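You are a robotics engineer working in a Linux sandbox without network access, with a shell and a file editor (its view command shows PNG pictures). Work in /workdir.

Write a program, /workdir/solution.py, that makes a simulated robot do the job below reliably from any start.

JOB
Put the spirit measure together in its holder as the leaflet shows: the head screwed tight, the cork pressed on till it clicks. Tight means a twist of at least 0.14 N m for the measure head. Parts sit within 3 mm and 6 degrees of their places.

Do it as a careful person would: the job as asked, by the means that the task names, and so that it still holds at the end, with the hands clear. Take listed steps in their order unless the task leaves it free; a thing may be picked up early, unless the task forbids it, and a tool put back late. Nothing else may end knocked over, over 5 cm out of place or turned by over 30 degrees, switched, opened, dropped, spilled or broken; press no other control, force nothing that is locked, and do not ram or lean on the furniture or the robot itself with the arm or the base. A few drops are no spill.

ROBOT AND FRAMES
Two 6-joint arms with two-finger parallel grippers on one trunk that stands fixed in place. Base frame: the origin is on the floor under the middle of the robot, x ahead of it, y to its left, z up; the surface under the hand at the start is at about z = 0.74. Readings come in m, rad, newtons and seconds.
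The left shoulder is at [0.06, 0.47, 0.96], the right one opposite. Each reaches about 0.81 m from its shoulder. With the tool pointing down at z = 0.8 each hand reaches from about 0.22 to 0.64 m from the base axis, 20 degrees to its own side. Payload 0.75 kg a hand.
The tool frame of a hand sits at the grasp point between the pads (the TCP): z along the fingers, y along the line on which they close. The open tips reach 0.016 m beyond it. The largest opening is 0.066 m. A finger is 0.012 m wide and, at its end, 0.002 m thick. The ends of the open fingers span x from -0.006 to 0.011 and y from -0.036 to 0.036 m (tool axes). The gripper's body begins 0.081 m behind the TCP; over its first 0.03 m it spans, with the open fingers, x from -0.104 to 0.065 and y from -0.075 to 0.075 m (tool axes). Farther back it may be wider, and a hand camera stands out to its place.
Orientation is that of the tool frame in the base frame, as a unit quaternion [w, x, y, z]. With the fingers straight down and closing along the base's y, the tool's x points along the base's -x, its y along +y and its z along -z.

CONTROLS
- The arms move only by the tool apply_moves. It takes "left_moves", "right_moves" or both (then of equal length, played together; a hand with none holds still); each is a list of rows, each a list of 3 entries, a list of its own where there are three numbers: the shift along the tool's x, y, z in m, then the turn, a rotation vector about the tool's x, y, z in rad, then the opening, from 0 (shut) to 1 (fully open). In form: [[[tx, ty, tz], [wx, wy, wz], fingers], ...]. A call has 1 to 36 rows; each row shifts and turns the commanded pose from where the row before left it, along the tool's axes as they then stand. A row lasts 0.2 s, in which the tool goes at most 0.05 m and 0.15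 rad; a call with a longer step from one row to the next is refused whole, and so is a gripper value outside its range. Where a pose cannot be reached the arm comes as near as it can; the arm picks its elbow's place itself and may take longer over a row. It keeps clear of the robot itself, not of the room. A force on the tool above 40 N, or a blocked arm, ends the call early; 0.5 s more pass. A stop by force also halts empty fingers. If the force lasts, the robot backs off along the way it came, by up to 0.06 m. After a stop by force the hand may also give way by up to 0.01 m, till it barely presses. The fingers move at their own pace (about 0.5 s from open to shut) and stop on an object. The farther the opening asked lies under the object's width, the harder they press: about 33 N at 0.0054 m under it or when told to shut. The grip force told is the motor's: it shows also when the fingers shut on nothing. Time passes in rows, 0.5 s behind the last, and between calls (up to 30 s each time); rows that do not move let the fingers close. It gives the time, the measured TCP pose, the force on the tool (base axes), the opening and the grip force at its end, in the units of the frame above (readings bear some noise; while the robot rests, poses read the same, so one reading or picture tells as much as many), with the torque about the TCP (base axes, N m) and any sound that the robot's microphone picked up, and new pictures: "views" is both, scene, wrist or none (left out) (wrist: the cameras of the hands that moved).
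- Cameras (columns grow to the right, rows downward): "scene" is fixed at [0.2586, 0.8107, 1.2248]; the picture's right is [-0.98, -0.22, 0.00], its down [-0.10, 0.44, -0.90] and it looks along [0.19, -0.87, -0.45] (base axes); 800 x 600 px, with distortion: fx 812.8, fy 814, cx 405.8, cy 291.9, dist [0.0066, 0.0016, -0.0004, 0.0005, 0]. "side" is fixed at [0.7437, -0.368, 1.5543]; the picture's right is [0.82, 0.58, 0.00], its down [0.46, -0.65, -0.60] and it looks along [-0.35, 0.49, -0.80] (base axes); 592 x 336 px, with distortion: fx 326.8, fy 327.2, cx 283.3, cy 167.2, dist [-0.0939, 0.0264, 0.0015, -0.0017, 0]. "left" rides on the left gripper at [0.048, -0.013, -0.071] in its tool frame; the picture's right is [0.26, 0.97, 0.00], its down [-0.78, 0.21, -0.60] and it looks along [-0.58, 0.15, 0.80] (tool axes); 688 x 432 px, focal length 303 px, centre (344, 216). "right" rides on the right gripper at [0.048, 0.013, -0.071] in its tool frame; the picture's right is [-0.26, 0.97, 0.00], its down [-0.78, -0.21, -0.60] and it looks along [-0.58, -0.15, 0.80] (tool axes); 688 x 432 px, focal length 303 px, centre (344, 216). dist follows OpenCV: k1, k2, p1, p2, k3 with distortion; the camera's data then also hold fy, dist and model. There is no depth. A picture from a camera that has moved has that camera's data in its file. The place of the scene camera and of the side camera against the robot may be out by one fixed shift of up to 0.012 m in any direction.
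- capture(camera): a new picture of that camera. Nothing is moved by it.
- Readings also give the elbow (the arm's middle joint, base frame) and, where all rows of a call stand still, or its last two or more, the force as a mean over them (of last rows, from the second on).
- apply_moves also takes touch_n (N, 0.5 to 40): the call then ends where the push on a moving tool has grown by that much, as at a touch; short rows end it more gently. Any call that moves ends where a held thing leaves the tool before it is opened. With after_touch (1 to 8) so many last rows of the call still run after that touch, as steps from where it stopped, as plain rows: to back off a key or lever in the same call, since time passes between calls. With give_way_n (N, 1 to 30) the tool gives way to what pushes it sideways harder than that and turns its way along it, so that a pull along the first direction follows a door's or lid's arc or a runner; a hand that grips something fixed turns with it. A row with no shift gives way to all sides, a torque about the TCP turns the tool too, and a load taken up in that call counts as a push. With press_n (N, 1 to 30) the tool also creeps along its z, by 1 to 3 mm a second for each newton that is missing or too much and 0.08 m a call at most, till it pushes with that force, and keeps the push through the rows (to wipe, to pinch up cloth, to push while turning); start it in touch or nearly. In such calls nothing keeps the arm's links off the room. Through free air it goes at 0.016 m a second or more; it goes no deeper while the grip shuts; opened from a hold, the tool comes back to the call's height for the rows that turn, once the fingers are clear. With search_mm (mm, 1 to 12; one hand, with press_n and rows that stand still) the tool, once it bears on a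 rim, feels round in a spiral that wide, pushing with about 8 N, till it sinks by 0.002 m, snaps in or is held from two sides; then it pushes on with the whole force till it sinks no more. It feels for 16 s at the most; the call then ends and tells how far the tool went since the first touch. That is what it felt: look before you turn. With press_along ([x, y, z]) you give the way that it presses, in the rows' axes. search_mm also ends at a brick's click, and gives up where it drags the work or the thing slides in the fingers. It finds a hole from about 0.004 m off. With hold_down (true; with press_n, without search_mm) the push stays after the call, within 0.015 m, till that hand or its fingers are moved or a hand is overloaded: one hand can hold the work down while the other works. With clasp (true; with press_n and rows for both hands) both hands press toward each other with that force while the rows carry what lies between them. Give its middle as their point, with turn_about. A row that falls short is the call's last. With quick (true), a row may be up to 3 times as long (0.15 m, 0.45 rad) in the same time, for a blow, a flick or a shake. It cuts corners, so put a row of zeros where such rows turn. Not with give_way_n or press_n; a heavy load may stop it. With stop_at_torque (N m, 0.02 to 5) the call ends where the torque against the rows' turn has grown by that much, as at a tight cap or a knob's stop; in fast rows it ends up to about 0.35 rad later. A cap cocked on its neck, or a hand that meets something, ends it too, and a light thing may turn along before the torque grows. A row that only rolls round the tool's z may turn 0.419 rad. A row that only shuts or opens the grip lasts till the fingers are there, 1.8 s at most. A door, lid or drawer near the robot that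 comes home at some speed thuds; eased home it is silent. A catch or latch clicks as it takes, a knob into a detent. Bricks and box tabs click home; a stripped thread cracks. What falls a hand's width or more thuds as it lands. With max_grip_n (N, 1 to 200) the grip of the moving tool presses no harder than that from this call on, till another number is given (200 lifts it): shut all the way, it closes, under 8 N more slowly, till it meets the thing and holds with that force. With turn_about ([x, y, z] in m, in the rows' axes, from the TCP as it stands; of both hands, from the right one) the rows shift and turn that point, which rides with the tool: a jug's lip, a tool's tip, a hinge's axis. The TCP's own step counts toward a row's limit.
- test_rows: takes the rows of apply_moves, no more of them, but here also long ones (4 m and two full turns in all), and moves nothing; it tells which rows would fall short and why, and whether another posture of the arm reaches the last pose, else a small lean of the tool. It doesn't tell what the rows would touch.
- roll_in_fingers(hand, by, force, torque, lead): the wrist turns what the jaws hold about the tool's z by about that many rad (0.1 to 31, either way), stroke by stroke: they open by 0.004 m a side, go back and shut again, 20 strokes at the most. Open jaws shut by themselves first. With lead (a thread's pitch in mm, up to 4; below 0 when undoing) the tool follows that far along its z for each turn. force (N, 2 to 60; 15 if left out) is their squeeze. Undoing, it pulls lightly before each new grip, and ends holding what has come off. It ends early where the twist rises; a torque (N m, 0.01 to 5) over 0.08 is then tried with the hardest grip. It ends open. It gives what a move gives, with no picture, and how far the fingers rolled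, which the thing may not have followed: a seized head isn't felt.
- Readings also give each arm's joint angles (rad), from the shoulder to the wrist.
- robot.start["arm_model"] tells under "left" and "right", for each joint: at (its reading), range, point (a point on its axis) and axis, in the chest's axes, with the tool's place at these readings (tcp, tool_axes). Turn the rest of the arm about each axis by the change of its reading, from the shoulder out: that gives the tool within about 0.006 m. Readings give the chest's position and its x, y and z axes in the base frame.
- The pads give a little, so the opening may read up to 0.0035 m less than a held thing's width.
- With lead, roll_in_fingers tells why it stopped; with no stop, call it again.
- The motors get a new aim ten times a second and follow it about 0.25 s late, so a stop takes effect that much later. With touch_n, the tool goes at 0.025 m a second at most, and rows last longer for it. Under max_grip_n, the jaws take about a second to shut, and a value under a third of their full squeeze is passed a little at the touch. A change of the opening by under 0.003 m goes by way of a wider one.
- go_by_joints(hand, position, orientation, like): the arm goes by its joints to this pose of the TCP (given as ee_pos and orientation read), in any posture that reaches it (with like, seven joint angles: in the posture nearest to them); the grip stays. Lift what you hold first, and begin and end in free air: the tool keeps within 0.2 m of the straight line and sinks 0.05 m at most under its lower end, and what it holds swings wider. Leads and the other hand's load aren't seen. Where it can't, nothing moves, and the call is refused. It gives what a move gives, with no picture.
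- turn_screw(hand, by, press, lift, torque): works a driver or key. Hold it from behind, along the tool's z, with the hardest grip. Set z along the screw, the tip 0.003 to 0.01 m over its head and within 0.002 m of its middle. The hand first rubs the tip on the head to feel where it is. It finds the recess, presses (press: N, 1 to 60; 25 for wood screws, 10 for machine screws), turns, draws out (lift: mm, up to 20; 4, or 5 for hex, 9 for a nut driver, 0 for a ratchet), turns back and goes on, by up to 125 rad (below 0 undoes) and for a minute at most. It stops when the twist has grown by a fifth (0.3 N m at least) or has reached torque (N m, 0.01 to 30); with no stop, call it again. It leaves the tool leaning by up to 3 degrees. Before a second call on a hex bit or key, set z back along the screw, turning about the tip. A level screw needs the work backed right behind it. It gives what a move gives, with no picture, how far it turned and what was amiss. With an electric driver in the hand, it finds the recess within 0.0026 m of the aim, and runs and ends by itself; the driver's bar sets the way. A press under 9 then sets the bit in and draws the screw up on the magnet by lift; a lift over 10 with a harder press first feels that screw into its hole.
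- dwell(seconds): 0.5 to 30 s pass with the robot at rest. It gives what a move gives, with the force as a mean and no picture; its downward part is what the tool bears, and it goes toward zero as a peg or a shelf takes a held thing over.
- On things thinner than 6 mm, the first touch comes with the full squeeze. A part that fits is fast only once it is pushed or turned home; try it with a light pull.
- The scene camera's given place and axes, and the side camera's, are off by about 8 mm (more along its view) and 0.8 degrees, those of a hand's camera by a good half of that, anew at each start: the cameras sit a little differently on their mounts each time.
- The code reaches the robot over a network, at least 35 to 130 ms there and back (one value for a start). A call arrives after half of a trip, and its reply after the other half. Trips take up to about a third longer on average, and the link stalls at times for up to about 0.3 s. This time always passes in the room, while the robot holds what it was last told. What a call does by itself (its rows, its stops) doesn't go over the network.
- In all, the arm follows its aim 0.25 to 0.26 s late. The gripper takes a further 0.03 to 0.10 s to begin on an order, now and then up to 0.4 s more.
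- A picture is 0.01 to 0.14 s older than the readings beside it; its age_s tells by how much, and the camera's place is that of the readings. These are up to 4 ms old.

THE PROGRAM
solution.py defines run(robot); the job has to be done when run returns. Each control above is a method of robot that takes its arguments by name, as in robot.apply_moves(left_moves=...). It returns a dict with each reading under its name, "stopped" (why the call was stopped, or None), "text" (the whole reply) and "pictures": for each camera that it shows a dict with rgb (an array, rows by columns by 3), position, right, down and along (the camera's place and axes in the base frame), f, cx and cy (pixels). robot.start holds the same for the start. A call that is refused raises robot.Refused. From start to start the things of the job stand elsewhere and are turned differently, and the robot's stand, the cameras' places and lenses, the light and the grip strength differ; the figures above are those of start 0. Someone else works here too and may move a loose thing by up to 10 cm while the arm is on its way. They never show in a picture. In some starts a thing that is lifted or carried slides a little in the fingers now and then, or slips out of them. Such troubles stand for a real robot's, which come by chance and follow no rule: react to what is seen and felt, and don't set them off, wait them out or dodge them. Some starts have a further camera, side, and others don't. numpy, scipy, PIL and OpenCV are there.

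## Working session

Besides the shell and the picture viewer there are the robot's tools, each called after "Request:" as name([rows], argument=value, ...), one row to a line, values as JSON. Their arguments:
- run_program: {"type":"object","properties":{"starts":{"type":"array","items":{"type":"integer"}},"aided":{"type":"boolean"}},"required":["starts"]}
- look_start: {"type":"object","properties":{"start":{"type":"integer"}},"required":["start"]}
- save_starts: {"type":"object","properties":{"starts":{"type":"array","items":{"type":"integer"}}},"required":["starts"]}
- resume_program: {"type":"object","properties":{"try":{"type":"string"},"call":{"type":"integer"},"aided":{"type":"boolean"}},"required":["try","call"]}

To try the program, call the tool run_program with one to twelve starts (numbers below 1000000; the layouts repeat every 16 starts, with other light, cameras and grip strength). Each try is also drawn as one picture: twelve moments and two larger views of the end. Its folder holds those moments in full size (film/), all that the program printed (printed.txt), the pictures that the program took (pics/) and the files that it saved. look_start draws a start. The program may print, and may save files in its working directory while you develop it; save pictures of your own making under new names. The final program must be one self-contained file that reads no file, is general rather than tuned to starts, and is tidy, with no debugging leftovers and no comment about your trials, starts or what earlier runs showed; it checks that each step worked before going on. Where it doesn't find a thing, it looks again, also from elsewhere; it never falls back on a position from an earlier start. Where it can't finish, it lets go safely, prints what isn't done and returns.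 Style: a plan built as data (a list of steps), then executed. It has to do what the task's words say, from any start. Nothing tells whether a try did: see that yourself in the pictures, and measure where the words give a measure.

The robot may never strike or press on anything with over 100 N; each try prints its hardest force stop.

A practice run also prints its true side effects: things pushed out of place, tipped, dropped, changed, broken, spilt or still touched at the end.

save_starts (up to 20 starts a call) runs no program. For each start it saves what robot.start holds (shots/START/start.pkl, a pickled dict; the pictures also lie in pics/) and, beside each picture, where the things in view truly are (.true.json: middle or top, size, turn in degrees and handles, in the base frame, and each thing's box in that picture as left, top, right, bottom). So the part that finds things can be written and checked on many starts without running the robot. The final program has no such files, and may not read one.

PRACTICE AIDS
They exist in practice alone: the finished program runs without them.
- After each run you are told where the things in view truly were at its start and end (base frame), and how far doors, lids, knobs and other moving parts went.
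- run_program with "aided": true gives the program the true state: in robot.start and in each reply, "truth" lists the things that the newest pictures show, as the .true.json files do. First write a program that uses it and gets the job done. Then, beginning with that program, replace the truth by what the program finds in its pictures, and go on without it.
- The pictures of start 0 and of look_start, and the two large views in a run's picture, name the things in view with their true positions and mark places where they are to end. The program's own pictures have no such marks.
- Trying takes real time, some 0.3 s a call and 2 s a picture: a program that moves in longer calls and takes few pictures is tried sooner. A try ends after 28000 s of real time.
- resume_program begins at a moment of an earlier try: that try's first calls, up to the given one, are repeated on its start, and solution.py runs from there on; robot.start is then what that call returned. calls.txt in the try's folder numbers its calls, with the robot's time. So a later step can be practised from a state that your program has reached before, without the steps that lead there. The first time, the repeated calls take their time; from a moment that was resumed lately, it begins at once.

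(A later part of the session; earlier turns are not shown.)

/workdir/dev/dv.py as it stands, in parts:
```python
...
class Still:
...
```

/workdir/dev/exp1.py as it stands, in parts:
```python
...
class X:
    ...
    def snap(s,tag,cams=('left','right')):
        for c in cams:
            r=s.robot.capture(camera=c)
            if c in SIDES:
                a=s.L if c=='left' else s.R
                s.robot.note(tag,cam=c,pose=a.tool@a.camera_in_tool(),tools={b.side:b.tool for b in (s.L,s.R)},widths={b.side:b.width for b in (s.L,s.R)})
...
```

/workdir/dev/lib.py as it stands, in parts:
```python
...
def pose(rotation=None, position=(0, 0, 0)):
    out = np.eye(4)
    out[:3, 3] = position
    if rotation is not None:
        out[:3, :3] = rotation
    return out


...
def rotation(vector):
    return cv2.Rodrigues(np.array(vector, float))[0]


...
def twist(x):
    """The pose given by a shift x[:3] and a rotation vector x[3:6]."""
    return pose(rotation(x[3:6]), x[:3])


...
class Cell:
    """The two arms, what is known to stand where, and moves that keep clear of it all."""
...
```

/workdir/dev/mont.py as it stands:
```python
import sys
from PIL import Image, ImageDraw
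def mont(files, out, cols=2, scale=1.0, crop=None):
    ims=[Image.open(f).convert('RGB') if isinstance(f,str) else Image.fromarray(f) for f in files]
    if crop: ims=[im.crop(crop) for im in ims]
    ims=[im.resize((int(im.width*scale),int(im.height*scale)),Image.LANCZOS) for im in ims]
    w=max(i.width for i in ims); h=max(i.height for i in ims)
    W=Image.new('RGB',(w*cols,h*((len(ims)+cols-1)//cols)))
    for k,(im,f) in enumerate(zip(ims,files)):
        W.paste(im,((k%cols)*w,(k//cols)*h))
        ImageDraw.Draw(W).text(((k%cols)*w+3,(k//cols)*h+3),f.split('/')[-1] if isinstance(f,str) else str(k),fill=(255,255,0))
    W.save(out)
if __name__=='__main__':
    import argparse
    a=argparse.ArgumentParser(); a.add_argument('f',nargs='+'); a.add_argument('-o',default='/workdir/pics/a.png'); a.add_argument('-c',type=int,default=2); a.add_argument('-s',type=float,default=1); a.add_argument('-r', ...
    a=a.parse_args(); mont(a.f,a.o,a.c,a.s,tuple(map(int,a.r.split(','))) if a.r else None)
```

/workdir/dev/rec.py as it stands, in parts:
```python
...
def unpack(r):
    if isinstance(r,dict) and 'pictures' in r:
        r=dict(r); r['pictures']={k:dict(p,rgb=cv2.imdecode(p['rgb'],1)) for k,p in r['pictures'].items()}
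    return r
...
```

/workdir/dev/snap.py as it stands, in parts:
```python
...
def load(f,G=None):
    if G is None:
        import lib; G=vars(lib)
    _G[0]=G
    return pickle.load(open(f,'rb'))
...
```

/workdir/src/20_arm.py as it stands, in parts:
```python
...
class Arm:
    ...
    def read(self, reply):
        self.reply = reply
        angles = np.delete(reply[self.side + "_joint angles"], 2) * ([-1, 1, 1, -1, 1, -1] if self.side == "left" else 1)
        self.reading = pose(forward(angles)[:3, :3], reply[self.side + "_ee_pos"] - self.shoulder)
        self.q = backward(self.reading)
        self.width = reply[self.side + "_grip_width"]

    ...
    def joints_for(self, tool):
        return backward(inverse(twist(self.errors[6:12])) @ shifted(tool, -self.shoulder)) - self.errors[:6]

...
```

```bash
cd /workdir; cat src/75_survey.py src/80_plan.py src/82_watch.py src/85_actions.py src/95_job.py
```

```text
# ---------------------------------------------------------------- looking round

SEARCH_ORDER = ("leaflet", "board", "seal", "cork", "head", "plunger", "chamber", "body", "spring")
TILES = lattice(np.arange(0.3, 0.75, 0.1), np.arange(-0.45, 0.5, 0.1))
LEAFLET_TILES = lattice([0.62, 0.72], span(0.3, 0.1))
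FOUND = 0.3


def view_quality(picture, camera, spots):
    """How well a camera at some pose, as hampered as in the picture, would show some spots."""
    seen = apply(inverse(camera), spots)
    shown = picture.shows(seen) & picture.shows(seen + 0.025 * camera[2, :3])
    return shown * np.clip((0.6 - np.linalg.norm(seen, axis=1)) / 0.25, 0, 1)


def look_around(cell, tiles, pictures, most):
    """Take up to so many more pictures with each hand, until all the tiles have been seen well."""
    spots = (tiles[:, None] + lattice([-0.025, 0.025], [-0.025, 0.025])).reshape(-1, 2)
    spots = np.c_[spots, np.full(len(spots), TABLE)]
    coverage = sum((view_quality(picture, picture.pose, spots) for picture in pictures), np.zeros(len(spots)))
    for arm in sorted(cell.arms, key=lambda arm: norm(arm.tool[:2, 3] - tiles.mean(0))):
        own = (spots[:, 1] * np.sign(arm.shoulder[1]) > -0.05) | (len(tiles) < len(TILES))
        for _ in range(most):
            wanted = own * np.clip(2.5 - coverage, 0, None) ** 2
            if wanted.mean() < 0.15:
                break
            cell.park(arm.partner)
            targets = spots[cell.random.choice(len(spots), 12, p=wanted / wanted.sum())]
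            options = [q for target in targets for q in cell.viewpoints(arm, target, (0.22, 0.38), 25, (-0.3, 0.7))]
            q = max(options, default=None,
                    key=lambda q: wanted @ view_quality(arm.view, arm.camera_at(q), spots) / (6 + np.abs(q - arm.q).max()))
            if q is not None:
                cell.travel(arm, q, OPENING)
                pictures = pictures + [cell.picture(arm.side)]
                coverage += view_quality(pictures[-1], pictures[-1].pose, spots)
    return pictures


def survey(cell):
    """Calibrate the arms and find everything on the table."""
    calibration = Calibration(cell)
    calibration.run()
    for arm in cell.arms:
        arm.view = calibration.views_of(arm)[-1]
    pictures = look_around(cell, TILES, [], 5)
    for name in SEARCH_ORDER:
        tiles = LEAFLET_TILES if name == "leaflet" else TILES
        score, frame = search(name, upright_rests(name), tiles, pictures, cell.places)
        log("search", name, score)  #D
        if score > FOUND:
            cell.places[name] = frame
    for name in cell.places:
        if name != "leaflet":
            calibration.add_landmark(name, pictures)
    calibration.solve()
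    cell.surveyed = True
    for name in RADIUS:
        if name not in cell.places:
            find_again(cell, name, None)


def rests(name):
    """The ways in which a part can rest on the table, by kind."""
    lying = {"body": (0.009, 0.3), "spring": (0.0057, 0), "plunger": (0.0058, 0), "chamber": (0.021, 0), "cork": (0.0125, 0)}
    kinds = [upright_rests(name)]
    if name in lying:
        height, lean = lying[name]
        flat = pose(about_y(np.pi / 2 - lean), UP * height) @ pose(None, -UP * HEIGHT[name] / 2 * (lean == 0))
        kinds.append([pose(about_z(turn)) @ flat for turn in np.arange(18) * np.pi / 9])
    return kinds


def find_again(cell, name, near):
    """Look for a part that isn't where it was thought to be: round that place first, then all over the table."""
    cell.places.pop(name, None)
    around = [] if near is None else [near[:2] + lattice(span(0.1, 0.1), span(0.1, 0.1))]
    for tiles in around + [TILES, TILES]:
        cell.surveyed = False
        try:
            pictures = look_around(cell, tiles, [], 3 if len(tiles) < len(TILES) else 5)
        finally:
            cell.surveyed = True
        results = [search(name, kind, tiles, pictures, cell.places) for kind in rests(name)]
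        score, frame = max(results, key=lambda pair: pair[0])
        log("find again", name, [r[0] for r in results], None if frame is None else frame[:3, 2:].T)  #D
        if score > FOUND:
            cell.places[name] = frame
            return
    raise Trouble(f"the {name} is not to be seen")
# ---------------------------------------------------------------- choosing grips

@dataclass(frozen=True)
class Part:
    """How a part is held and put in; in millimetres and newtons, and heights are those of its lower end."""
    name: str
    grip: float      # how far up the part the fingers take it
    depth: float     # how far beyond the TCP they touch it
    width: float     # what the jaws then read
    squeeze: float
    base: str        # what it goes on
    seat: float      # where it ends, above that base
    release: float   # above the seat: where it is let go,
    mouth: float     # where the fit gets close,
    clear: float     # and where it is clear of everything


PAD = 3.0
TILTS = np.arange(0.1, 1.25, 0.125)
HEADINGS = np.arange(36) * np.pi / 18
HOVER = 0.010
BACK_OFF = 0.07


@dataclass
class Choice:
    """An arm, its tool's pose in the part's frame, and the part's turn about its axis where it is put."""
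    cost: float
    arm: Arm
    grasp: np.ndarray
    turn: float


def pad_point(part):
    return np.array([PAD, 0, part.depth]) * MM


def grasp_of(part, heading, tilt):
    turn = pointing(heading, tilt)
    return pose(turn, UP * part.grip * MM - turn @ pad_point(part))


def jaws_for(part):
    return min(OPENING, (part.width + 22) * MM)


def backed(tool, by):
    return shifted(tool, -by * tool[:3, 2])


def strain(cell, arm, part, tool, rise, ignore):
    """The cost of working at a tool pose that is left upward and backward; the finger ends may near what is ignored."""
    poses = [tool, shifted(tool, UP * rise), backed(tool, BACK_OFF)]
    slack = min(leeway(arm.joints_for(one)) for one in poses)
    if slack < 0.02:
        return np.inf
    cloud = hand_cloud(arm.side, round(jaws_for(part) / MM))
    ends = cloud[:, 2] > -0.012
    room = cell.distance(apply(tool, cloud[ends]), ignore) + 0.004
    room = min(room, apply(tool, cloud[ends])[:, 2].min() - TABLE + 0.008)
    for one in (tool, shifted(tool, UP * 0.03), backed(tool, 0.035), backed(tool, BACK_OFF)):
        room = min(room, cell.distance(apply(one, cloud[~ends]), [part.name]))
    if room < 0.006:
        return np.inf
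    askew = wrap(bearing(-tool[:3, 0] + tool[:3, 2]) - bearing(tool[:3, 3] - arm.shoulder))
    return np.exp(-slack / 0.1) + 2 * np.exp(-room / 0.008) + 0.05 * askew ** 2


def choose(cell, part, seat, heights, arms=None):
    """The best way to take a part from where it is to a seat, or None; heights are of release and of clearance."""
    place, best = cell.places[part.name], None
    under = [part.name, "table"] + ["board"] * (part.name == "seal")
    release, rise = shifted(seat, UP * heights[0]), heights[1] - heights[0] + HOVER + 0.005
    keyed = part.name == "body" and heights[1] > 0
    for arm, tilt in [(arm, tilt) for arm in arms or cell.arms for tilt in TILTS]:
        headings = HEADINGS if place[2, 2] > 0.9 else [bearing(place[2, :3]) + np.pi]
        grasps = [grasp_of(part, heading, tilt) for heading in headings]
        taking = np.array([strain(cell, arm, part, place @ grasp, 0.04, under) for grasp in grasps])
        if taking.min() < np.inf:
            putting = np.array([strain(cell, arm, part, release @ grasp_of(part, heading, tilt), rise,
                                       cell.built + [part.name, "table"]) for heading in HEADINGS])
            turns = wrap(HEADINGS - np.array(headings)[:, None])
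            costs = taking[:, None] + putting + 0.5 * (tilt - 0.3) ** 2
            if keyed:
                costs[np.abs(wrap(turns, np.pi)) > 0.09] = np.inf
                turns = np.round(turns / np.pi) * np.pi
            i, j = np.unravel_index(costs.argmin(), costs.shape)
            if costs[i, j] < (best.cost if best else np.inf):
                best = Choice(costs[i, j], arm, grasps[i], turns[i, j])
    return best


def seat_of(cell, part):
    return cell.places[part.base] @ pose(None, UP * part.seat * MM)


def choose_fitting(cell, part):
    return choose(cell, part, seat_of(cell, part), (part.release * MM, part.clear * MM))
# ---------------------------------------------------------------- watching the work

NUDGE = [0.001] * 3 + [0.004] * 3
SWAY = [0.0005, 0.0005, 0.0002, 0.004, 0.004, 0.004]
SHOWN = 0.3


def turned(frame, turn, centre=None):
    """A pose turned by a rotation vector in the room's axes, about a point or else about its own origin."""
    centre = frame[:3, 3] if centre is None else centre
    return pose(rotation(turn) @ frame[:3, :3], centre + rotation(turn) @ (frame[:3, 3] - centre))


def lean_of(frame):
    return float(np.arccos(np.clip(frame[2, 2], -1, 1)))


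def sight_up(cell, arm, name, reach):
    """Correct a loose part's place by a picture from the hand that is about to take it."""
    picture, frame = cell.picture(arm.side), cell.places[name]
    keep("sight_up", cell, name=name, pictures=[picture], reach=reach)  #D
    turns = span(0.15, 0.05) if name == "body" or lean_of(frame) > 0.5 else [0]
    frames = [turned(frame, UP * turn) for turn in turns]
    start = max(sweep(name, frames, reach, 0.001, [picture], 2.0, cell.places), key=lambda pair: pair[0])[1]

    def moved(x):
        return shifted(turned(start, UP * x[3]), x[:3])

    x, _, tally = fit(lambda x: [sight_of(picture, name, moved(x), cell.places)],
                      [0.002, 0.002, 0.0007, 0.05 if len(turns) > 1 else 1e-4], [5, 4, 3, 2])
    score = share(tally) * min(1, 0.5 + np.mean(tint_match(name, moved(x), np.zeros((1, 3)), picture)))
    log("  sight", name, round(score, 2), tally[0].round(), np.round((moved(x) - frame)[:3, 3] * 1e3, 1))  #D
    if score < SHOWN:
        raise Lost(name, frame[:3, 3])
    cell.places[name] = moved(x)


def lined_up(picture, anchors, others):
    """The picture, with its camera shifted so that the anchors show where they are known to be."""
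    shifts = lattice(span(0.003, 0.0005), span(0.003, 0.0005), [0])
    agreement = np.zeros(len(shifts))
    for name, frame in anchors.items():
        sight = sight_of(picture, name, frame, others).trace()
        agreement += sight.match(shifts, 1.5)[0] if len(sight.points) else 0
    best = shifts[np.argmax(agreement * (1 - 0.1 * (shifts ** 2).sum(1) / 0.003 ** 2))]
    other = copy.copy(picture)
    other.pose = picture.pose @ pose(None, -best)
    return other


def observe(cell, name, guesses, shifts, pictures):
    """The pose of a part at the assembly, starting from the best of some guesses and shifts, and how well it shows.

    The body may have moved in the holder and each camera may be slightly off, so all is fitted together.
    """
    keep("observe", cell, name=name, guesses=guesses, shifts=shifts, pictures=pictures)  #D
    built = {other: cell.places[other] for other in cell.built if other != name}
    anchors = {other: frame for other, frame in built.items() if other in ("holder", "body", "head")}
    solid = {other: frame for other, frame in {**built, name: guesses[0]}.items() if other != "spring"}
    pictures = [lined_up(picture, anchors, solid) for picture in pictures]
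    scores = np.array([scan(name, guess, shifts, pictures, 2.0, solid) for guess in guesses])
    scores *= 1 - 0.1 * (shifts ** 2).sum(1) / (shifts ** 2).sum(1).max()
    scores *= 1 - 0.1 * np.array([[apart(guess, guesses[0])[1]] for guess in guesses])
    i, j = np.unravel_index(scores.argmax(), scores.shape)
    start, centre = shifted(guesses[i], shifts[j]), middle(name, guesses[i])

    def frames(x):
        sway = built.get("body", np.eye(4)) @ twist(x[6:12]) @ inverse(built.get("body", np.eye(4)))
        moved = {other: frame if other == "holder" else sway @ frame for other, frame in built.items()}
        return {**moved, name: shifted(turned(start, start[:3, :3] @ x[3:6], centre), x[:3])}

    def sights(x):
        places, found = frames(x), []
        for picture, nudge in zip(pictures, x[12:].reshape(-1, 7)):
            view = copy.copy(picture)
            view.pose = shifted(turned(picture.pose, nudge[3:6], centre), nudge[:3])
            nearer = shifted(places[name], (centre - view.pose[:3, 3]) * nudge[6])
            hiders = {other: places[other] for other in solid}
            found += [sight_of(view, name, nearer, hiders)] + [sight_of(view, other, places[other], hiders) for other in anchors]
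        return found

    sigma = [0.002] * 3 + [0.03, 0.03, 0.03 if name == "body" else 1e-4] + SWAY + (NUDGE + [0.01]) * len(pictures)
    x, information, tally = fit(sights, sigma, [4, 3, 3, 2, 2])
    keep("overlay", cell, name=name, sights=sights(x))  #D
    places, own = frames(x), tally[::len(anchors) + 1]
    log("  observe", name, "tally", tally.round().astype(int).tolist(), "from guess", np.round((places[name] - guesses[0])[:3, 3] * 1e3, 1),  #D
        "axis", places[name][:2, 2].round(3), "sway", np.round(x[6:9] * 1e3, 1), "sd", np.round(np.sqrt(np.diag(np.linalg.inv(information)))[:3] * 1e3, 2))  #D
    frame = places.pop(name)
    cell.places.update(places)
    return frame, share(own)


def watch(cell, arm, name, frame):
    """Take the other hand to where its camera adds the most to this one's view of a part."""
    observer, target = arm.partner, frame[:3, 3] + frame[:3, 2] * HEIGHT[name] / 4
    across = unit(np.cross(target - arm.camera_at(arm.q)[:3, 3], UP))

    def worth(q):
        view = copy.copy(observer.view)
        view.cover, view.postures = view.cover.copy(), {arm: (arm.q, arm.width), observer: (q, OPENING)}
        sight = sight_of(view.update(), name, frame, {other: cell.places[other] for other in cell.built}).trace()
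        moves = view.pixels(sight.seen + MM * np.cross(across, UP) @ view.pose[:3, :3]) - sight.pixels
        return ((moves * sight.normals).sum(1) ** 2).sum() * (1 + (across @ unit(target - view.pose[:3, 3])) ** 2)

    options = list(cell.viewpoints(observer, target, (0.17, 0.33), 400, (0.3, 1.3)))
    options = sorted(options, key=lambda q: norm(observer.camera_at(q)[:3, 3] - target))[:25]
    if not options:
        raise Trouble(f"the {observer.side} hand cannot watch the {name}")
    cell.travel(observer, max(options, key=worth), OPENING)
    log("  watch", len(options), np.round(observer.camera_at(observer.q)[:3, 3] - target, 2), "own", np.round(arm.camera_at(arm.q)[:3, 3] - target, 2))  #D


def measure_load(cell, arm, slid=0.008, leant=0.3):
    """See how the part sits in the hand, at the assembly; it may have slid and leant that far."""
    tool, name = arm.tool, arm.load
    pads = apply(tool, pad_point(PARTS[name]))
    guesses = [turned(tool @ arm.held, tool[:3, 1] * lean, pads) for lean in sorted(span(leant, 0.06), key=abs)]
    shifts = lattice(span(slid, 0.001), span(0.002, 0.001), span(slid, 0.001)) @ tool[:3, :3].T
    frame, score = observe(cell, name, guesses, shifts, [cell.picture(side) for side in SIDES])
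    if score > SHOWN:
        arm.held = inverse(tool) @ frame
    return score > SHOWN


def measure_seated(cell, part):
    """See how a part that was let go sits in the assembly; gives its pose, or None if it doesn't show there."""
    seat = seat_of(cell, part)
    guess = pose(cell.places[part.name][:3, :3] if part.name == "body" else seat[:3, :3], seat[:3, 3])
    shifts = lattice(span(0.002, 0.001), span(0.002, 0.001), np.arange(-12, part.mouth + 3) * MM)
    frame, score = observe(cell, part.name, [guess], shifts, [cell.picture(side) for side in SIDES])
    return frame if score > SHOWN else None
# ---------------------------------------------------------------- taking and putting

def take(cell, part, choice):
    """Go up to a part along the fingers, grip it and lift it."""
    arm, name, pads = choice.arm, part.name, pad_point(part)
    cell.park(arm.partner)
    cell.travel(arm, arm.joints_for(backed(cell.places[name] @ choice.grasp, BACK_OFF)), jaws_for(part))
    sight_up(cell, arm, name, 0.010)
    arm.follow([arm.joints_for(backed(cell.places[name] @ choice.grasp, back)) for back in (0.056, 0.042, 0.03)])
    sight_up(cell, arm, name, 0.003)
    tool = cell.places[name] @ choice.grasp
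    arrived = arm.creep(apply(tool, pads), pads, tool[:3, 2], 0.6 * MM)
    if arrived:
        held = inverse(arm.tool) @ cell.places[name]
        arm.grip(0, part.squeeze)
    log("  grip", name, arrived, arm.width, arm.reply[arm.side + "_grip_force"])  #D
    if not arrived or abs(arm.width - part.width * MM) > 0.003:
        withdraw(arm, part)
        raise Lost(name, cell.places[name][:3, 3])
    arm.load, arm.load_width = name, arm.width
    arm.held = shifted(held, [0, -apply(held, UP * part.grip * MM)[1], 0])
    del cell.places[name]
    arm.slide(arm.tool[:3, 3] + UP * 0.035, step=0.008)


def withdraw(arm, part):
    """Open the hand and draw it back along the fingers."""
    arm.load = None
    arm.grip(jaws_for(part))
    arm.slide(backed(arm.tool, BACK_OFF)[:3, 3], step=0.012)


def upright_tool(arm, goal):
    """The tool's pose that has the held part at a goal; a round part is turned no more than it takes to stand it up."""
    now = arm.tool @ arm.held
    if arm.load != "body":
        goal = pose(rotation(np.cross(now[:3, 2], goal[:3, 2])) @ now[:3, :3], goal[:3, 3])
    return goal @ inverse(arm.held)


def line_up(cell, arm, part, turn, height):
    """Hold the part square over its seat, at some height."""
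    for _ in range(4):
        if not measure_load(cell, arm):
            raise Trouble(f"the {part.name} is not to be made out in the hand")
        tool = upright_tool(arm, shifted(seat_of(cell, part) @ pose(about_z(turn)), UP * height))
        distance, angle = apart(arm.tool, tool)
        if distance < 0.005 and angle < 0.035:
            return
        arm.follow([arm.joints_for(between(arm.tool, tool, share)) for share in (0.5, 1)])


def lower(cell, arm, part, height):
    """Let the held part straight down to a height over its seat; gives how far it stays above that."""
    goal, end = seat_of(cell, part)[:3, 3] + UP * height, arm.held[:3, 3]
    for beyond in (0, 0.003):
        arm.slide(goal, end, step=0.003, beyond=beyond, free=False)
        miss = apply(arm.tool, end) - goal
        log("  lower", round(height * 1e3, 1), np.round(miss * 1e3, 1), arm.reply[arm.side + "_contact_force"])  #D
        if miss[2] < 1.5 * MM:
            break
    return miss[2]


def insert(cell, part, choice):
    """Carry the held part to the assembly and put it in, down to where it is let go."""
    arm, hover = choice.arm, part.clear * MM + HOVER
    goal = shifted(seat_of(cell, part) @ pose(about_z(choice.turn)), UP * hover)
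    cell.travel(arm, arm.joints_for(goal @ inverse(arm.held)))
    watch(cell, arm, part.name, goal)
    line_up(cell, arm, part, choice.turn, hover)
    for attempt in range(5):
        if attempt or part.clear > part.mouth + 3:
            arm.creep(seat_of(cell, part)[:3, 3] + UP * (part.mouth + 6) * MM, arm.held[:3, 3], -UP, 0.5 * MM)
            measure_load(cell, arm, 0.003, 0.12)
        arm.creep(seat_of(cell, part)[:3, 3] + UP * (part.mouth + 2.5) * MM, arm.held[:3, 3], -UP, 0.3 * MM)
        if lower(cell, arm, part, part.release * MM) < 2.5 * MM:
            return
    raise Trouble(f"the {part.name} does not go in")


def fit_part(cell, part):
    choice = choose_fitting(cell, part)
    if choice is None:
        raise Trouble(f"the {part.name} cannot be reached")
    arm = choice.arm
    log("fit", part.name, arm.side, round(choice.cost, 2), "tilt", round(np.arccos(-choice.grasp[2, 2]), 2), "t", arm.reply["time"])  #D
    take(cell, part, choice)
    insert(cell, part, choice)
    measure_load(cell, arm, 0.003, 0.12)  #D
    cell.places[part.name] = arm.tool @ arm.held
    log("  in", np.round((inverse(seat_of(cell, part)) @ cell.places[part.name])[:3, 3] * 1e3, 1))  #D
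    withdraw(arm, part)
    frame = measure_seated(cell, part)
    log("  seated", None if frame is None else np.round((inverse(seat_of(cell, part)) @ frame)[:3, 3] * 1e3, 1))  #D
    cell.places[part.name] = frame if part.name in ("body", "head") and frame is not None else seat_of(cell, part)
    cell.built.append(part.name)
# ---------------------------------------------------------------- the job

BODY = Part("body", 78, 4, 17.1, 200, "holder", 8, 0, 12, 14)
SPRING = Part("spring", 16.5, 11, 10.5, 8, "body", 46, 42, 48, 48)
PLUNGER = Part("plunger", 38, 9, 10.6, 200, "body", 55, 15, 39, 39)
SEAL = Part("seal", 2.5, 12.5, 41, 4, "body", 46, 15.5, 48, 55)
CHAMBER = Part("chamber", 26, 6, 40.3, 10, "body", 51, 0, 5, 50)
HEAD = Part("head", 16, 6, 49.8, 12, "body", 81, 5, 13, 20)
CORK = Part("cork", 13, 10, 22.5, 200, "head", 27, 0, 24, 24)
PARTS = {part.name: part for part in (BODY, SPRING, PLUNGER, SEAL, CHAMBER, HEAD, CORK)}
```

```bash
cd /workdir; cat dev/hooks.py dev/tail2.py dev/tail3.py dev/t9.py dev/rec.py dev/mock.py dev/lg.sh dev/snap.py dev/dv.py; ls runs
```

```text
# ---- dev hooks (text is appended to the program)
import sys,time,os,pickle,traceback; sys.path.insert(0,'/workdir/dev')
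import rec,snap
np.set_printoptions(precision=4,suppress=True,linewidth=250)
_LOG=[None]; _K=[0]
def log(*a):
    if _LOG[0] is None: _LOG[0]=open('log.txt','w')
    print(*a,file=_LOG[0],flush=True)
def keep(tag,cell,**kw):
    if tag=='overlay': return
    _K[0]+=1; os.makedirs('keep',exist_ok=True)
    snap.dump(dict(kw,cell=cell,n=getattr(cell.robot,'n',0),time=cell.arms[0].reply['time']),f"keep/{_K[0]:03d}_{tag}_{kw.get('name','')}.pkl")
def begin(robot,source=None):
    """a fresh cell, or the checkpoint of an earlier try"""
    t=robot.start['time']; robot=rec.Recorder(robot)
    if t<1: return Cell(robot),0
    D=snap.checkpoint(t,robot.start,globals()); cell=D['cell']; cell.robot=robot
    for a in cell.arms: a.robot=robot; a.read(robot.start)
    return cell,D['step']
def checkpoint(cell,step):
    cell.arms[0].read(cell.robot.dwell(seconds=0.5)); cell.arms[1].read(cell.arms[0].reply); r=cell.arms[0].reply
    keep('check',cell,name=str(step),step=step); log('CHECK step',step,'call',cell.robot.n,'t',r['time'],'cpu',round(time.process_time()))
def run(robot):
    cell,first=begin(robot)
    steps=[(survey,)]+[(fit_part,p) for p in (BODY,SPRING,PLUNGER,SEAL,CHAMBER,HEAD)]
    try:
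        for k,(f,*a) in enumerate(steps):
            if k<first: continue
            if k>first: checkpoint(cell,k)
            for attempt in range(3):
                try: f(cell,*a); break
                except Lost as e: log('LOST',e.name); find_again(cell,e.name,e.near)
        checkpoint(cell,len(steps))
    except Exception as e: log(traceback.format_exc()); print('FAIL',k,repr(e))
    for c in ('scene',): cell.robot.capture(camera=c)
    print('t',cell.arms[0].reply['time'],'cpu',round(time.process_time()))
def run(robot):
    cell,_=begin(robot); robot=cell.robot; rng=np.random.default_rng(robot.start['left_ee_pos'][0].__hash__()%1000)
    for arm in cell.arms:
      cell.park(arm.partner); s=np.sign(arm.shoulder[1])
      for k in range(8):
        while True:
            T=pose(pointing(s*rng.uniform(-1.2,-.2),rng.uniform(.2,.9)),(rng.uniform(.42,.56),s*rng.uniform(0,.15),.90))
            if min(leeway(arm.joints_for(shifted(T,UP*h))) for h in (0,.04))>.05: break
        cell.travel(arm,arm.joints_for(shifted(T,UP*.03))); pt=np.array([0,0,.02]); way=-UP if k%2 else T[:3,2]
        log('goal',k,arm.side,np.round((arm.tool-T)[:3,3]*1e3,1)); n=robot.n
        ok=arm.creep(T,pt,way,.5*MM); log('result',ok,robot.n-n,round(apart(arm.tool,T)[1],3))
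        if k%2:
            E=[]
            for d in (3,6,9):
                arm.slide(shifted(T,-UP*d*MM),pt,step=.001,free=False); E.append(((apply(arm.tool,pt)-apply(T,pt))*1e3+[0,0,d]).round(1).tolist())
            log('down',E); E=[]; B=shifted(T,-UP*9*MM)
            for a in np.arange(8)*np.pi/2:
                arm.trace([shifted(B,about_z(a+b)[:,0]*1.5*MM) for b in (-.8,0)],pt,free=False); E.append(((apply(arm.tool,pt)-apply(B,pt))*1e3).round(1).tolist())
            log('ring',E)
from dv import *
import mock,sys,os,snap
sys.path.insert(0,'/workdir'); import solution as S
os.makedirs('/tmp/m',exist_ok=True); os.chdir('/tmp/m')
s=int(sys.argv[1]); m=mock.Mock(s); D=pickle.load(open(f'/tmp/surv{s}.pkl','rb'))
cap=m.capture
def capture(camera):
    r=cap(camera)
    if camera in SIDES:
        T=shifted(forward(m.q[camera]),m.A[camera].shoulder)@m.A[camera].mount
        r['pictures']={camera:dict(r['pictures'][camera],position=T[:3,3],right=T[:3,0],down=T[:3,1],along=T[:3,2])}
    return r
m.capture=capture; m.dwell=lambda seconds:m.reply()
am=m.apply_moves; W=[0]
def apply_moves(**kw):
    am(**kw)
    for k in SIDES: m.w[k]=max(m.w[k],W[0])
    return m.reply()
m.apply_moves=apply_moves
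def survey(cell):
    cell.places=dict(D['places']); cell.surveyed=True
    for a,e in zip(cell.arms,D['errors']): a.errors=e; a.view=cell.picture(a.side)
S.survey=survey; S.SHOWN=-1
su,ob=S.sight_up,S.observe
def sight_up(cell,arm,name,reach):
    p=cell.places[name]; su(cell,arm,name,reach); cell.places[name]=p; W[0]=S.PARTS[name].width*MM
def observe(cell,name,guesses,shifts,pictures):
    P=dict(cell.places); t=time.time(); ob(cell,name,guesses,shifts,pictures); S.log('  cpu',round(time.time()-t,1)); cell.places=P; return guesses[0],1
S.sight_up,S.observe=sight_up,observe
S.run(m); print(m.calls,m.rows)
"""dev only: record every call of a try, replay it offline"""
import pickle, copy, os, time, numpy as np, cv2
def check(kw):
    for k in ('left_moves','right_moves'):
        if k in kw:
            A=np.array([np.r_[r[0],r[1],r[2]] for r in kw[k]],float)
            if not (np.isfinite(A).all() and 1<=len(A)<=36 and np.linalg.norm(A[:,:3],axis=1).max()<=.05 and np.linalg.norm(A[:,3:6],axis=1).max()<=.15 and A[:,6].min()>=0 and A[:,6].max()<=1): raise SystemExit(f'bad rows {A}')
class Recorder:
    def __init__(s, robot):
        s.robot=robot; s.Refused=robot.Refused; s.f=open('rec.pkl','wb'); s.n=0; s.start=robot.start; s.put('start',{},robot.start)
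    def put(s,name,kw,r):
        if isinstance(r,dict):
            r=dict(r)
            if 'pictures' in r: r['pictures']={k:dict(p,rgb=cv2.imencode('.png',p['rgb'],[cv2.IMWRITE_PNG_COMPRESSION,1])[1]) for k,p in r['pictures'].items()}
        pickle.dump((name,kw,r),s.f); s.f.flush()
    def note(s,tag,**kw): s.put('note',kw,tag)
    def __getattr__(s,name):
        def call(**kw):
            s.n+=1; check(kw)
            if s.n>3000: raise SystemExit('too many calls')
            try: r=getattr(s.robot,name)(**kw)
            except s.Refused as e: s.put(name,kw,'REFUSED '+str(e)); raise
            s.put(name,kw,r); return r
        return call
def unpack(r):
    if isinstance(r,dict) and 'pictures' in r:
        r=dict(r); r['pictures']={k:dict(p,rgb=cv2.imdecode(p['rgb'],1)) for k,p in r['pictures'].items()}
    return r
def load(run):
    import glob
    d=run if os.path.isdir(str(run)) else sorted(glob.glob(f'/workdir/runs/{int(run):03d}_*'))[0]
    out=[]
    with open(d+'/rec.pkl','rb') as f:
        while True:
            try: out.append(pickle.load(f))
            except (EOFError,pickle.UnpicklingError): return out
class End(BaseException): pass
class Replay:
    class Refused(Exception): pass
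    def __init__(s,run,stop=None):
        s.log=[e for e in load(run) if e[0]!='note']; s.start=unpack(s.log[0][2]); s.n=0; s.stop=stop or len(s.log)
    def note(s,*a,**k): pass
    def __getattr__(s,name):
        def call(**kw):
            s.n+=1
            if s.n>=min(s.stop,len(s.log)): raise End('end of record')
            n,k,r=s.log[s.n]
            if n!=name or k.keys()!=kw.keys() or k.get('camera')!=kw.get('camera'): raise End(f'diverged at {s.n}: {n} {list(k)} / {name} {list(kw)}')
            if isinstance(r,str): raise s.Refused(r)
            return unpack(r)
        return call
"""dev only: kinematic stand-in for the robot"""
import pickle, numpy as np, lib
from lib import *
class Mock:
    class Refused(Exception): pass
    def __init__(s,start=0):
        s.start=pickle.load(open(f'/workdir/shots/{start}/start.pkl','rb')); s.t=0; s.A={k:Arm(s,k) for k in SIDES}; s.q={k:s.A[k].q.copy() for k in SIDES}; s.aim={k:s.A[k].aim.copy() for k in SIDES}; s.w={k:.066 for k in SIDES}; s.rows=0; s.calls=0
    def reply(s,pics=()):
        r=dict(s.start,stopped=None,text='',time=round(s.t,1),pictures={k:s.start['pictures'][k] for k in pics}); s.calls+=1
        for k in SIDES:
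            r[k+'_ee_pos']=np.round(forward(s.q[k])[:3,3]+s.A[k].shoulder,4); r[k+'_joint angles']=np.round(np.insert(s.q[k]*([-1,1,1,-1,1,-1] if k=='left' else 1),2,0),3); r[k+'_grip_width']=s.w[k]
        return r
    def apply_moves(s,**kw):
        for k in SIDES:
            for t,w,g in kw.get(k+'_moves',()):
                s.aim[k]=s.aim[k]@twist(np.r_[t,w]); c=backward(s.aim[k]); s.t+=.2; s.rows+=1
                if c[2]<.25 or c[4]<.1 or c[1]>1.22: print('MOCK limit',k,c)
                c=c-DROOP*.8; s.q[k]=np.clip(s.q[k],c-BACKLASH*1.25,c+BACKLASH*1.25); s.w[k]=g*.066
        s.t+=.6; return s.reply()
    def capture(s,camera): return s.reply([camera])
#!/bin/bash
# lg.sh run start [from-pattern] [lines]
f=$(ls -d /workdir/runs/$(printf %03d $1)_start$2*/ | head -1)log.txt
sed -n "/${3:-.}/,\$p" $f | head -${4:-60} | sed -E 's/ +/ /g; s/\[ /[/g; s/, /,/g; s/ \]/]/g' | cut -c1-170
"""dev only: light pickles of the program's state"""
import pickle,glob,cv2,numpy as np,sys,io
def _make(cls): return _G[0][cls].__new__(_G[0][cls])
_G=[None]
def _setpic(o,st):
    o.__dict__.update(st); o.image=cv2.imdecode(st['image'],-1).astype(np.float32)/64; o.cover=cv2.imdecode(st['cover'],-1).astype(np.float32)/7000; o.cover[o.cover>8.9]=9; o.maps={}
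def _set(o,st): o.__dict__.update(st)
class P(pickle.Pickler):
    def reducer_override(s,o):
        n=type(o).__name__
        if isinstance(o,type) or n not in ('Picture','Arm','Cell','Choice','Part'): return NotImplemented
        st=dict(o.__dict__)
        if n=='Picture':
            st['image']=cv2.imencode('.png',(np.round(o.image*4)*16).astype(np.uint16))[1]; st['cover']=cv2.imencode('.png',(o.cover*7000).astype(np.uint16))[1]; st['maps']={}
            return _make,(n,),st,None,None,_setpic
        if 'robot' in st: st['robot']=None
        if n=='Arm':
            st['reply']={k:v for k,v in o.reply.items() if k not in('pictures','truth')}
            if not s.full: st['view']=None
        return _make,(n,),st,None,None,_set
def dump(o,f):
    with open(f,'wb') as h: p=P(h); p.full='check' in f; p.dump(o)
def load(f,G=None):
    if G is None:
        import lib; G=vars(lib)
    _G[0]=G
    return pickle.load(open(f,'rb'))
def checkpoint(t,start,G):
    import re
    for lg in sorted(glob.glob('/workdir/runs/*/log.txt'),reverse=True):
        for m in re.finditer(r'CHECK step (\d+) call \d+ t ([\d.]+)',open(lg).read()):
            if abs(float(m[2])-t)<.5:
                D=load(glob.glob(lg[:-7]+f'keep/*_check_{m[1]}.pkl')[-1],G)
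                if all(np.linalg.norm(np.subtract(D['cell'].arms[0].reply[k+'_ee_pos'],start[k+'_ee_pos']))<.004 for k in('left','right')): return D
    raise SystemExit('no checkpoint')
"""dev drawing helpers"""
from lib import *
from mont import mont
import pickle,json,glob,time
np.set_printoptions(precision=4,suppress=True,linewidth=200)
def show(pic,sights,size=320,pad=20,gamma=.7,text=None,whole=False):
    U=[s.trace(2.5).pixels for s in sights]; A=np.vstack(U+[np.zeros((0,2))]); h,w=pic.cover.shape
    if not len(A) or whole: A=np.array([[0,0],[w,h]])
    lo=np.maximum(A.min(0)-pad,0).astype(int); hi=np.minimum(A.max(0)+pad,[w,h]).astype(int); zoom=size/max(hi-lo)
    im=cv2.resize((255*(pic.image[lo[1]:hi[1],lo[0]:hi[0]]/255)**gamma).astype(np.uint8),None,fx=zoom,fy=zoom,interpolation=cv2.INTER_CUBIC)
    for k,u in enumerate(U):
        for p in (u-lo+.5)*zoom-.5: cv2.circle(im,(int(p[0]*16),int(p[1]*16)),12,[(0,255,0),(255,0,255),(255,255,0),(0,255,255)][k%4],-1,cv2.LINE_AA,4)
    if text: cv2.putText(im,text,(22,12),0,.42,(255,255,255))
    return im
def shot(s): return pickle.load(open(f'/workdir/shots/{s}/start.pkl','rb'))
def truth(s):
    d={}
    for f in glob.glob(f'/workdir/shots/{s%16}/pics/*.true.json'):
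        for t in json.load(open(f))['things']: d[t['name'].split()[-1]]=t
    return d
import rec
class Still:
    class Refused(Exception): pass
    def __init__(s,start): s.start=start
def rundir(s,runs=(11,12)):
    return [d for r in runs for d in glob.glob(f'/workdir/runs/{r:03d}_start{s}')][0]
def survey(s):
    L=rec.load(rundir(s)); c=Cell(Still(rec.unpack(L[0][2]))); x=[k['x'] for n,k,r in L if n=='note'][0]
    for i,a in enumerate(c.arms): a.errors=x[18*i:18*i+18]
    c.places['holder']=standing(*x[36:]); P=[]
    for n,k,r in L:
        if n=='apply_moves':
            for a in c.arms: a.read(r)
        if n=='capture': P.append(c.picture(k['camera'],rec.unpack(r)['pictures'][k['camera']]))
    return c,P
HEIGHT=dict(body=.094,spring=.022,plunger=.046,seal=.005,chamber=.036,head=.051,cork=.024,board=.023)
def true_places(s):
    T={}
    for k,t in truth(s).items():
        if k in HEIGHT: T[k]=standing(*t['centre'][:2],np.radians(t['yaw']-90*(k=='body')),round(t['centre'][2]-HEIGHT[k]/2-.74,3)*(t['centre'][2]-HEIGHT[k]/2>.743))
    if s==9: T['board']=standing(.353,-.21,np.radians(-58))
    T['seal'][2,3]=.758
    return T
002_start14
003_start0
004_start0
005_start0
006_start0
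007_start0
008_start0
009_start0
010_start0
011_start1
011_start14
011_start3
011_start9
012_start0
012_start10
012_start11
012_start12
012_start13
012_start15
012_start2
012_start4
012_start5
012_start6
012_start7
012_start8
013_start0
013_start10
013_start2
013_start3
013_start6
013_start7
014_start0
014_start7
015_start7
016_start2
016_start7
```

View /workdir/start0/pics/000_scene.png

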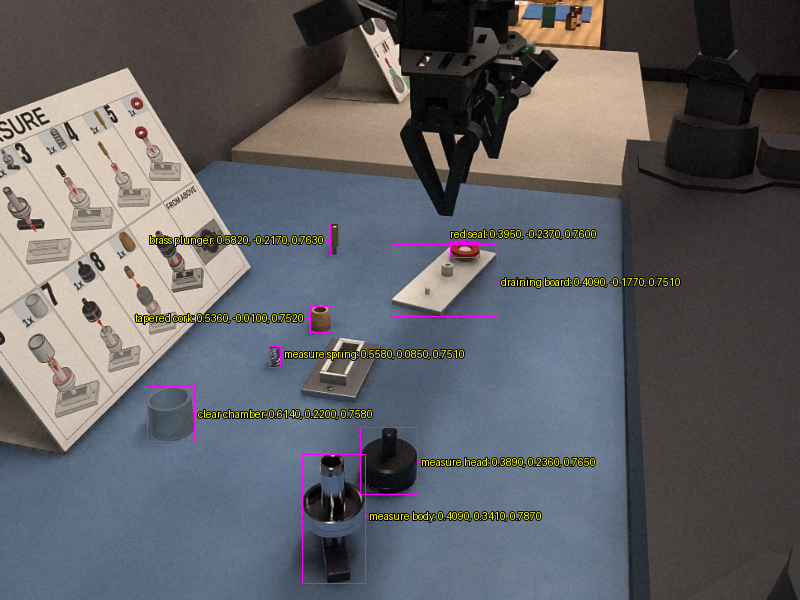

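```bash
cd /workdir; cat dev/j1.py dev/j2.py; ls runs/013_start7 runs/013_start7/keep | head -80; grep CHECK runs/013_start*/log.txt
```

```text
from dv import *
import sys
def track(d):
    L=rec.load(d); st=rec.unpack(L[0][2]); c=Cell(Still(st)); out={a.side:[] for a in c.arms}; n=0
    for name,k,r in L[1:]:
        if name=='note': continue
        n+=1
        if not isinstance(r,dict) or name=='capture': continue
        for a in c.arms:
            q0=a.q; c0=backward(a.aim); a.read(r); rows=k.get(a.side+'_moves'); C=[]
            for t,w,g in rows or ():
                a.aim=a.aim@twist(np.r_[t,w]); C.append(backward(a.aim))
            if rows:
                out[a.side].append(dict(n=n,q0=q0,c0=c0,C=np.array(C),q=a.q,t=r['time'],w=a.width,F=r[a.side+'_contact_force'],M=r[a.side+'_moment'],p=a.reading[:3,3],stop=r['stopped']))
                if r['stopped'] or 'out of reach' in r['text']: a.aim=a.reading.copy()
    return out
if __name__=='__main__':
    T=track(sys.argv[1])[sys.argv[2]]; a,b=map(int,sys.argv[3:5])
    f=lambda v:' '.join(f'{x*1e3:6.1f}' for x in v)
    for e in T:
        if a<=e['n']<=b: print(e['n'],f"{len(e['C']):2d}",'dc',f(e['C'][-1]-e['c0']),'| dq',f(e['q']-e['q0']),'| lead',f(e['C'][-1]-e['q']))
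    print(e['q'])
from j1 import *
def jac(q):
    T=forward(q); J=[]
    for e in np.eye(6):
        U=forward(q+1e-6*e); J.append(np.r_[(U-T)[:3,3],rotation_vector(U[:3,:3]@T[:3,:3].T)]/1e-6)
    return np.array(J).T
def grav(q):
    def pe(q):
        e,w,T=links(q); return 9.81*(0.5*e[2]*.7+0.5*e[2]+0.8*(e[2]+w[2])/2+0.4*w[2]+0.8*(T[2,3]-T[2,2]*.12))
    return np.array([pe(q+1e-6*e)-pe(q) for e in np.eye(6)])/1e-6
def data(d):
    out={}
    for side,T in track(d).items():
        R=[]
        for e in T:
            if e['stop']: break
            C=np.vstack([e['c0'],e['C']]); dC=np.diff(C,axis=0); mv=np.abs(dC).max(1)>1e-7
            if not mv.any(): continue
            last=dC[mv][-1]; run=np.zeros(6)
            for j in range(6):
                for v in dC[mv][::-1,j]:
                    if v*last[j]<=0: break
                    run[j]+=v
            p=forward(e['q'])[:3,3]; X=np.eye(6); X[:3,3:]=-np.array([[0,-p[2],p[1]],[p[2],0,-p[0]],[-p[1],p[0],0]])
            R.append(dict(e,lead=e['C'][-1]-e['q'],last=last,run=run,dq=e['q']-e['q0'],G=np.linalg.solve(jac(e['q']),X),tau=grav(e['q'])))
        out[side]=R
    return out
if __name__=='__main__':
  for d in sorted(glob.glob('../runs/013_*')):
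    for side,R in data(d).items():
        A,b,jj=[],[],[]
        for e in R:
            for j in range(6):
                if abs(e['run'][j])>[.015,.06,.035,.015,.02,.015][j] and abs(e['dq'][j])>.004:
                    a=np.zeros(6+6*4); a[:6]=e['G'][j]; s=np.sign(e['run'][j]); a[6+j]=s; a[12+j]=e['tau'][j]*(j in(1,2,3,4)); a[18+j]=s*min(abs(e['last'][j]),.03); a[24+j]=s*abs(e['tau'][j])*(j in (1,2))
                    A.append(a); b.append(e['lead'][j]); jj.append(j)
        A,b,jj=np.array(A),np.array(b),np.array(jj); w=np.ones(len(b))
        if len(b)<100: continue
        for _ in range(10):
            x=np.linalg.lstsq(A*w[:,None],b*w,rcond=1e-6)[0]; r=b-A@x; w=1/np.sqrt(1+(r/.002)**2)
        f=lambda v:' '.join(f'{x*1e3:5.1f}' for x in v)
        print(d[-3:],side[0],'D',f(x[:6]),'| w',f(x[6:12]),'| g',f(x[13:17]),'| v',np.round(x[18:24],2),'| wl',f(x[25:27]),'| mad',f([1.48*np.median(abs(r[jj==j])) for j in range(6)]))
    st=rec.load(d)[0][2]; print('     ',st['left_ee_pos'],st['left_orientation'],st['right_ee_pos'],st['right_orientation'])
runs/013_start7:
calls.txt
film
film.png
keep
log.txt
pics
printed.txt
rec.pkl
solution.py

runs/013_start7/keep:
001_check_1.pkl
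002_sight_up_body.pkl
003_sight_up_body.pkl
004_sight_up_body.pkl
005_sight_up_body.pkl
006_observe_body.pkl
007_observe_body.pkl
008_observe_body.pkl
009_observe_body.pkl
010_observe_body.pkl
011_check_2.pkl
012_sight_up_spring.pkl
013_sight_up_spring.pkl
014_sight_up_spring.pkl
015_sight_up_spring.pkl
016_sight_up_spring.pkl
017_sight_up_spring.pkl
018_observe_spring.pkl
019_observe_spring.pkl
020_observe_spring.pkl
021_check_3.pkl
022_sight_up_plunger.pkl
023_sight_up_plunger.pkl
024_sight_up_plunger.pkl
025_sight_up_plunger.pkl
026_observe_plunger.pkl
027_observe_plunger.pkl
028_observe_plunger.pkl
029_check_4.pkl
030_sight_up_seal.pkl
031_sight_up_seal.pkl
032_observe_seal.pkl
033_observe_seal.pkl
034_observe_seal.pkl
035_observe_seal.pkl
036_observe_seal.pkl
037_check_5.pkl
038_sight_up_chamber.pkl
039_sight_up_chamber.pkl
040_observe_chamber.pkl
041_observe_chamber.pkl
042_observe_chamber.pkl
043_observe_chamber.pkl
044_observe_chamber.pkl
045_observe_chamber.pkl
046_check_6.pkl
047_sight_up_head.pkl
048_sight_up_head.pkl
049_observe_head.pkl
050_observe_head.pkl
051_observe_head.pkl
052_observe_head.pkl
053_observe_head.pkl
054_observe_head.pkl
055_check_7.pkl
runs/013_start0/log.txt:CHECK step 1 call 50 t 112.8 cpu 40
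runs/013_start10/log.txt:CHECK step 1 call 52 t 108.0 cpu 39
runs/013_start2/log.txt:CHECK step 1 call 50 t 104.0 cpu 39
runs/013_start2/log.txt:CHECK step 2 call 203 t 290.5 cpu 50
runs/013_start2/log.txt:CHECK step 3 call 245 t 345.7 cpu 52
runs/013_start2/log.txt:CHECK step 4 call 290 t 396.0 cpu 57
runs/013_start3/log.txt:CHECK step 1 call 51 t 110.1 cpu 37
runs/013_start3/log.txt:CHECK step 2 call 115 t 198.4 cpu 48
runs/013_start6/log.txt:CHECK step 1 call 52 t 113.7 cpu 39
runs/013_start6/log.txt:CHECK step 2 call 101 t 191.4 cpu 49
runs/013_start6/log.txt:CHECK step 3 call 197 t 337.3 cpu 60
runs/013_start6/log.txt:CHECK step 4 call 230 t 384.4 cpu 64
runs/013_start6/log.txt:CHECK step 5 call 300 t 474.9 cpu 69
runs/013_start7/log.txt:CHECK step 1 call 51 t 112.0 cpu 39
runs/013_start7/log.txt:CHECK step 2 call 158 t 260.2 cpu 49
runs/013_start7/log.txt:CHECK step 3 call 252 t 405.0 cpu 58
runs/013_start7/log.txt:CHECK step 4 call 313 t 499.5 cpu 66
runs/013_start7/log.txt:CHECK step 5 call 372 t 578.3 cpu 70
runs/013_start7/log.txt:CHECK step 6 call 427 t 650.9 cpu 76
runs/013_start7/log.txt:CHECK step 7 call 487 t 728.9 cpu 81
```

```bash
cd /workdir/dev; cat > k1.py <<'E'
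from dv import *
import snap,sys
def run(d,mode,errs):
    L=rec.load(d) if isinstance(d,str) else d; st=rec.unpack(L[0][2]); c=Cell(Still(st)); out={a.side:[] for a in c.arms}; n=0
    for a,e in zip(c.arms,errs):
        a.errors=e.copy()
        if mode=='truej': a.errors[6:]=0
        a.cmd=a.tool if mode.startswith('true') else a.reading.copy()
    for name,k,r in L[1:]:
        if name=='note': continue
        n+=1
        if not isinstance(r,dict) or name=='capture': continue
        for a in c.arms:
            q0=a.q; R0=a.reading[:3,:3].copy(); a.read(r); rows=k.get(a.side+'_moves')
            J=(lambda T:a.joints_for(T)) if mode.startswith('true') else backward
            C=[J(a.cmd)]
            if rows:
                if mode=='meas':
                    D=R0@a.cmd[:3,:3].T
                for t,w,g in rows:
                    if mode=='meas':
                        a.cmd=pose(rotation(D@a.cmd[:3,:3]@np.array(w))@a.cmd[:3,:3],a.cmd[:3,3]+D@a.cmd[:3,:3]@np.array(t))
                    else: a.cmd=a.cmd@twist(np.r_[t,w])
                    C.append(J(a.cmd))
                if r['stopped'] or 'out of reach' in r['text']: return out
                out[a.side].append(dict(n=n,C=np.array(C),q=a.q,dq=a.q-q0))
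    return out
if __name__=='__main__':
  for d in sorted(glob.glob('../runs/013_*')):
    errs=[a.errors for a in snap.load(glob.glob(d+'/keep/*check_1.pkl')[0])['cell'].arms]
    L=rec.load(d)
    for mode in ('read','true','truej','meas'):
        O=run(L,mode,errs); s=''
        for side,R in O.items():
            sd=[]
            for j in range(6):
                v=[];sg=[]
                for e in R:
                    dC=np.diff(e['C'][:,j]); dC=dC[np.abs(dC)>1e-7]
                    if not len(dC): continue
                    rr=0
                    for x in dC[::-1]:
                        if x*dC[-1]<=0: break
                        rr+=x
                    if abs(rr)>[.015,.06,.035,.015,.02,.015][j] and abs(e['dq'][j])>.004: v.append(e['C'][-1,j]-e['q'][j]); sg.append(np.sign(rr))
                if len(v)>5:
                    A=np.c_[np.ones(len(v)),sg]; res=v-A@np.linalg.lstsq(A,v,rcond=None)[0]; sd.append(res.std()*1e3)
            s+=f' {side[0]} {len(R):3d} '+str(np.round(sd,1))
        print(d[-7:],f'{mode:5s}',s)
E
python k1.py
```

```text
_start0 read   l 102 [3.5 5.7 9.  6.5 6.2 4.3] r  17 [5.2 5.8 6.8 9.8 4.9 7.4]
_start0 true   l 102 [ 7.2  5.9 19.3  3.7 10.6  7.2] r  17 [ 5.8 37.3 38.1 29.2 28.3 44. ]
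_start0 truej  l 102 [ 7.2  5.9 19.3  3.7 10.6  7.2] r  17 [ 5.8 37.3 38.1 29.2 28.3 44. ]
_start0 meas   l 102 [14.9 33.1 66.2 38.8 35.1 25.3] r  17 [ 31.9  29.6  46.2 126.9  65.2 113.3]
start10 read   l  19 [ 5.9  8.   9.7 10.2  6.2  7.7] r 137 [4.3 8.7 6.5 5.7 3.9 5.8]
start10 true   l  19 [12.5 37.4 45.3 20.7 34.5 38.4] r 137 [10.6 10.  19.4 20.5  8.9 20.9]
start10 truej  l  19 [12.5 37.4 45.3 20.7 34.5 38.4] r 137 [10.6 10.  19.4 20.5  8.9 20.9]
start10 meas   l  19 [ 24.4  45.8  44.1 131.7  36.6  63.5] r 137 [  9.5  56.3 108.   70.4  65.2  83.7]
_start2 read   l 146 [4.3 9.2 8.  4.9 5.8 6.1] r 110 [5.6 8.1 6.8 8.8 4.7 8.6]
_start2 true   l 146 [ 8.9 11.6 24.2  7.5 11.2  7.4] r 110 [ 9.5  7.5  8.8 11.5  7.4 14. ]
_start2 truej  l 146 [ 8.9 11.6 24.2  7.5 11.2  7.4] r 110 [ 9.5  7.5  8.8 11.5  7.4 14. ]
_start2 meas   l 146 [188.4 130.8 133.5 491.  144.5 375.6] r 110 [ 19.8  62.5 101.5 137.8 100.3  98.3]
_start3 read   l  59 [ 3.8 10.1 10.6  8.8  6.4  7.6] r  33 [ 5.  11.4 17.2 25.6  9.7 22.7]
_start3 true   l  59 [10.  33.7 38.5 25.4 20.  21.8] r  33 [  8.1  18.5  43.9 166.3  31.6 173.4]
_start3 truej  l  59 [10.  33.7 38.5 25.4 20.  21.8] r  33 [  8.1  18.5  43.9 166.3  31.6 173.4]
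_start3 meas   l  59 [ 75.8 136.1 320.8 759.1 206.3 788.5] r  33 [ 36.9  86.3 168.7 376.2 125.2 310.2]
_start6 read   l  69 [5.2 7.3 9.2 7.5 7.1 6.8] r 158 [5.9 6.4 7.4 8.3 5.5 8.4]
_start6 true   l  69 [16.2 12.1 50.2 26.1 19.2 23.7] r 158 [ 8.4  9.7 29.9 22.3 20.6 18. ]
_start6 truej  l  69 [16.2 12.1 50.2 26.1 19.2 23.7] r 158 [ 8.4  9.7 29.9 22.3 20.6 18. ]
_start6 meas   l  69 [ 181.6  329.6  360.2  286.   249.6 1199.3] r 158 [ 151.5  309.4  403.9 1099.9  378.3 1355.3]
_start7 read   l 252 [ 5.1 10.7  7.1  4.7  5.1  4.9] r 113 [ 4.1  9.1 11.3 10.3  8.3  8.5]
_start7 true   l 252 [ 6.6 12.3 15.7 17.6  8.4 22.2] r 113 [11.7 17.6 53.4 30.1 20.4 37.4]
_start7 truej  l 252 [ 6.6 12.3 15.7 17.6  8.4 22.2] r 113 [11.7 17.6 53.4 30.1 20.4 37.4]
_start7 meas   l 252 [ 136.1  398.9  375.7 1258.6  360.8 1067.2] r 113 [  94.3  273.5  356.2 1546.   328.2 1517.9]
```

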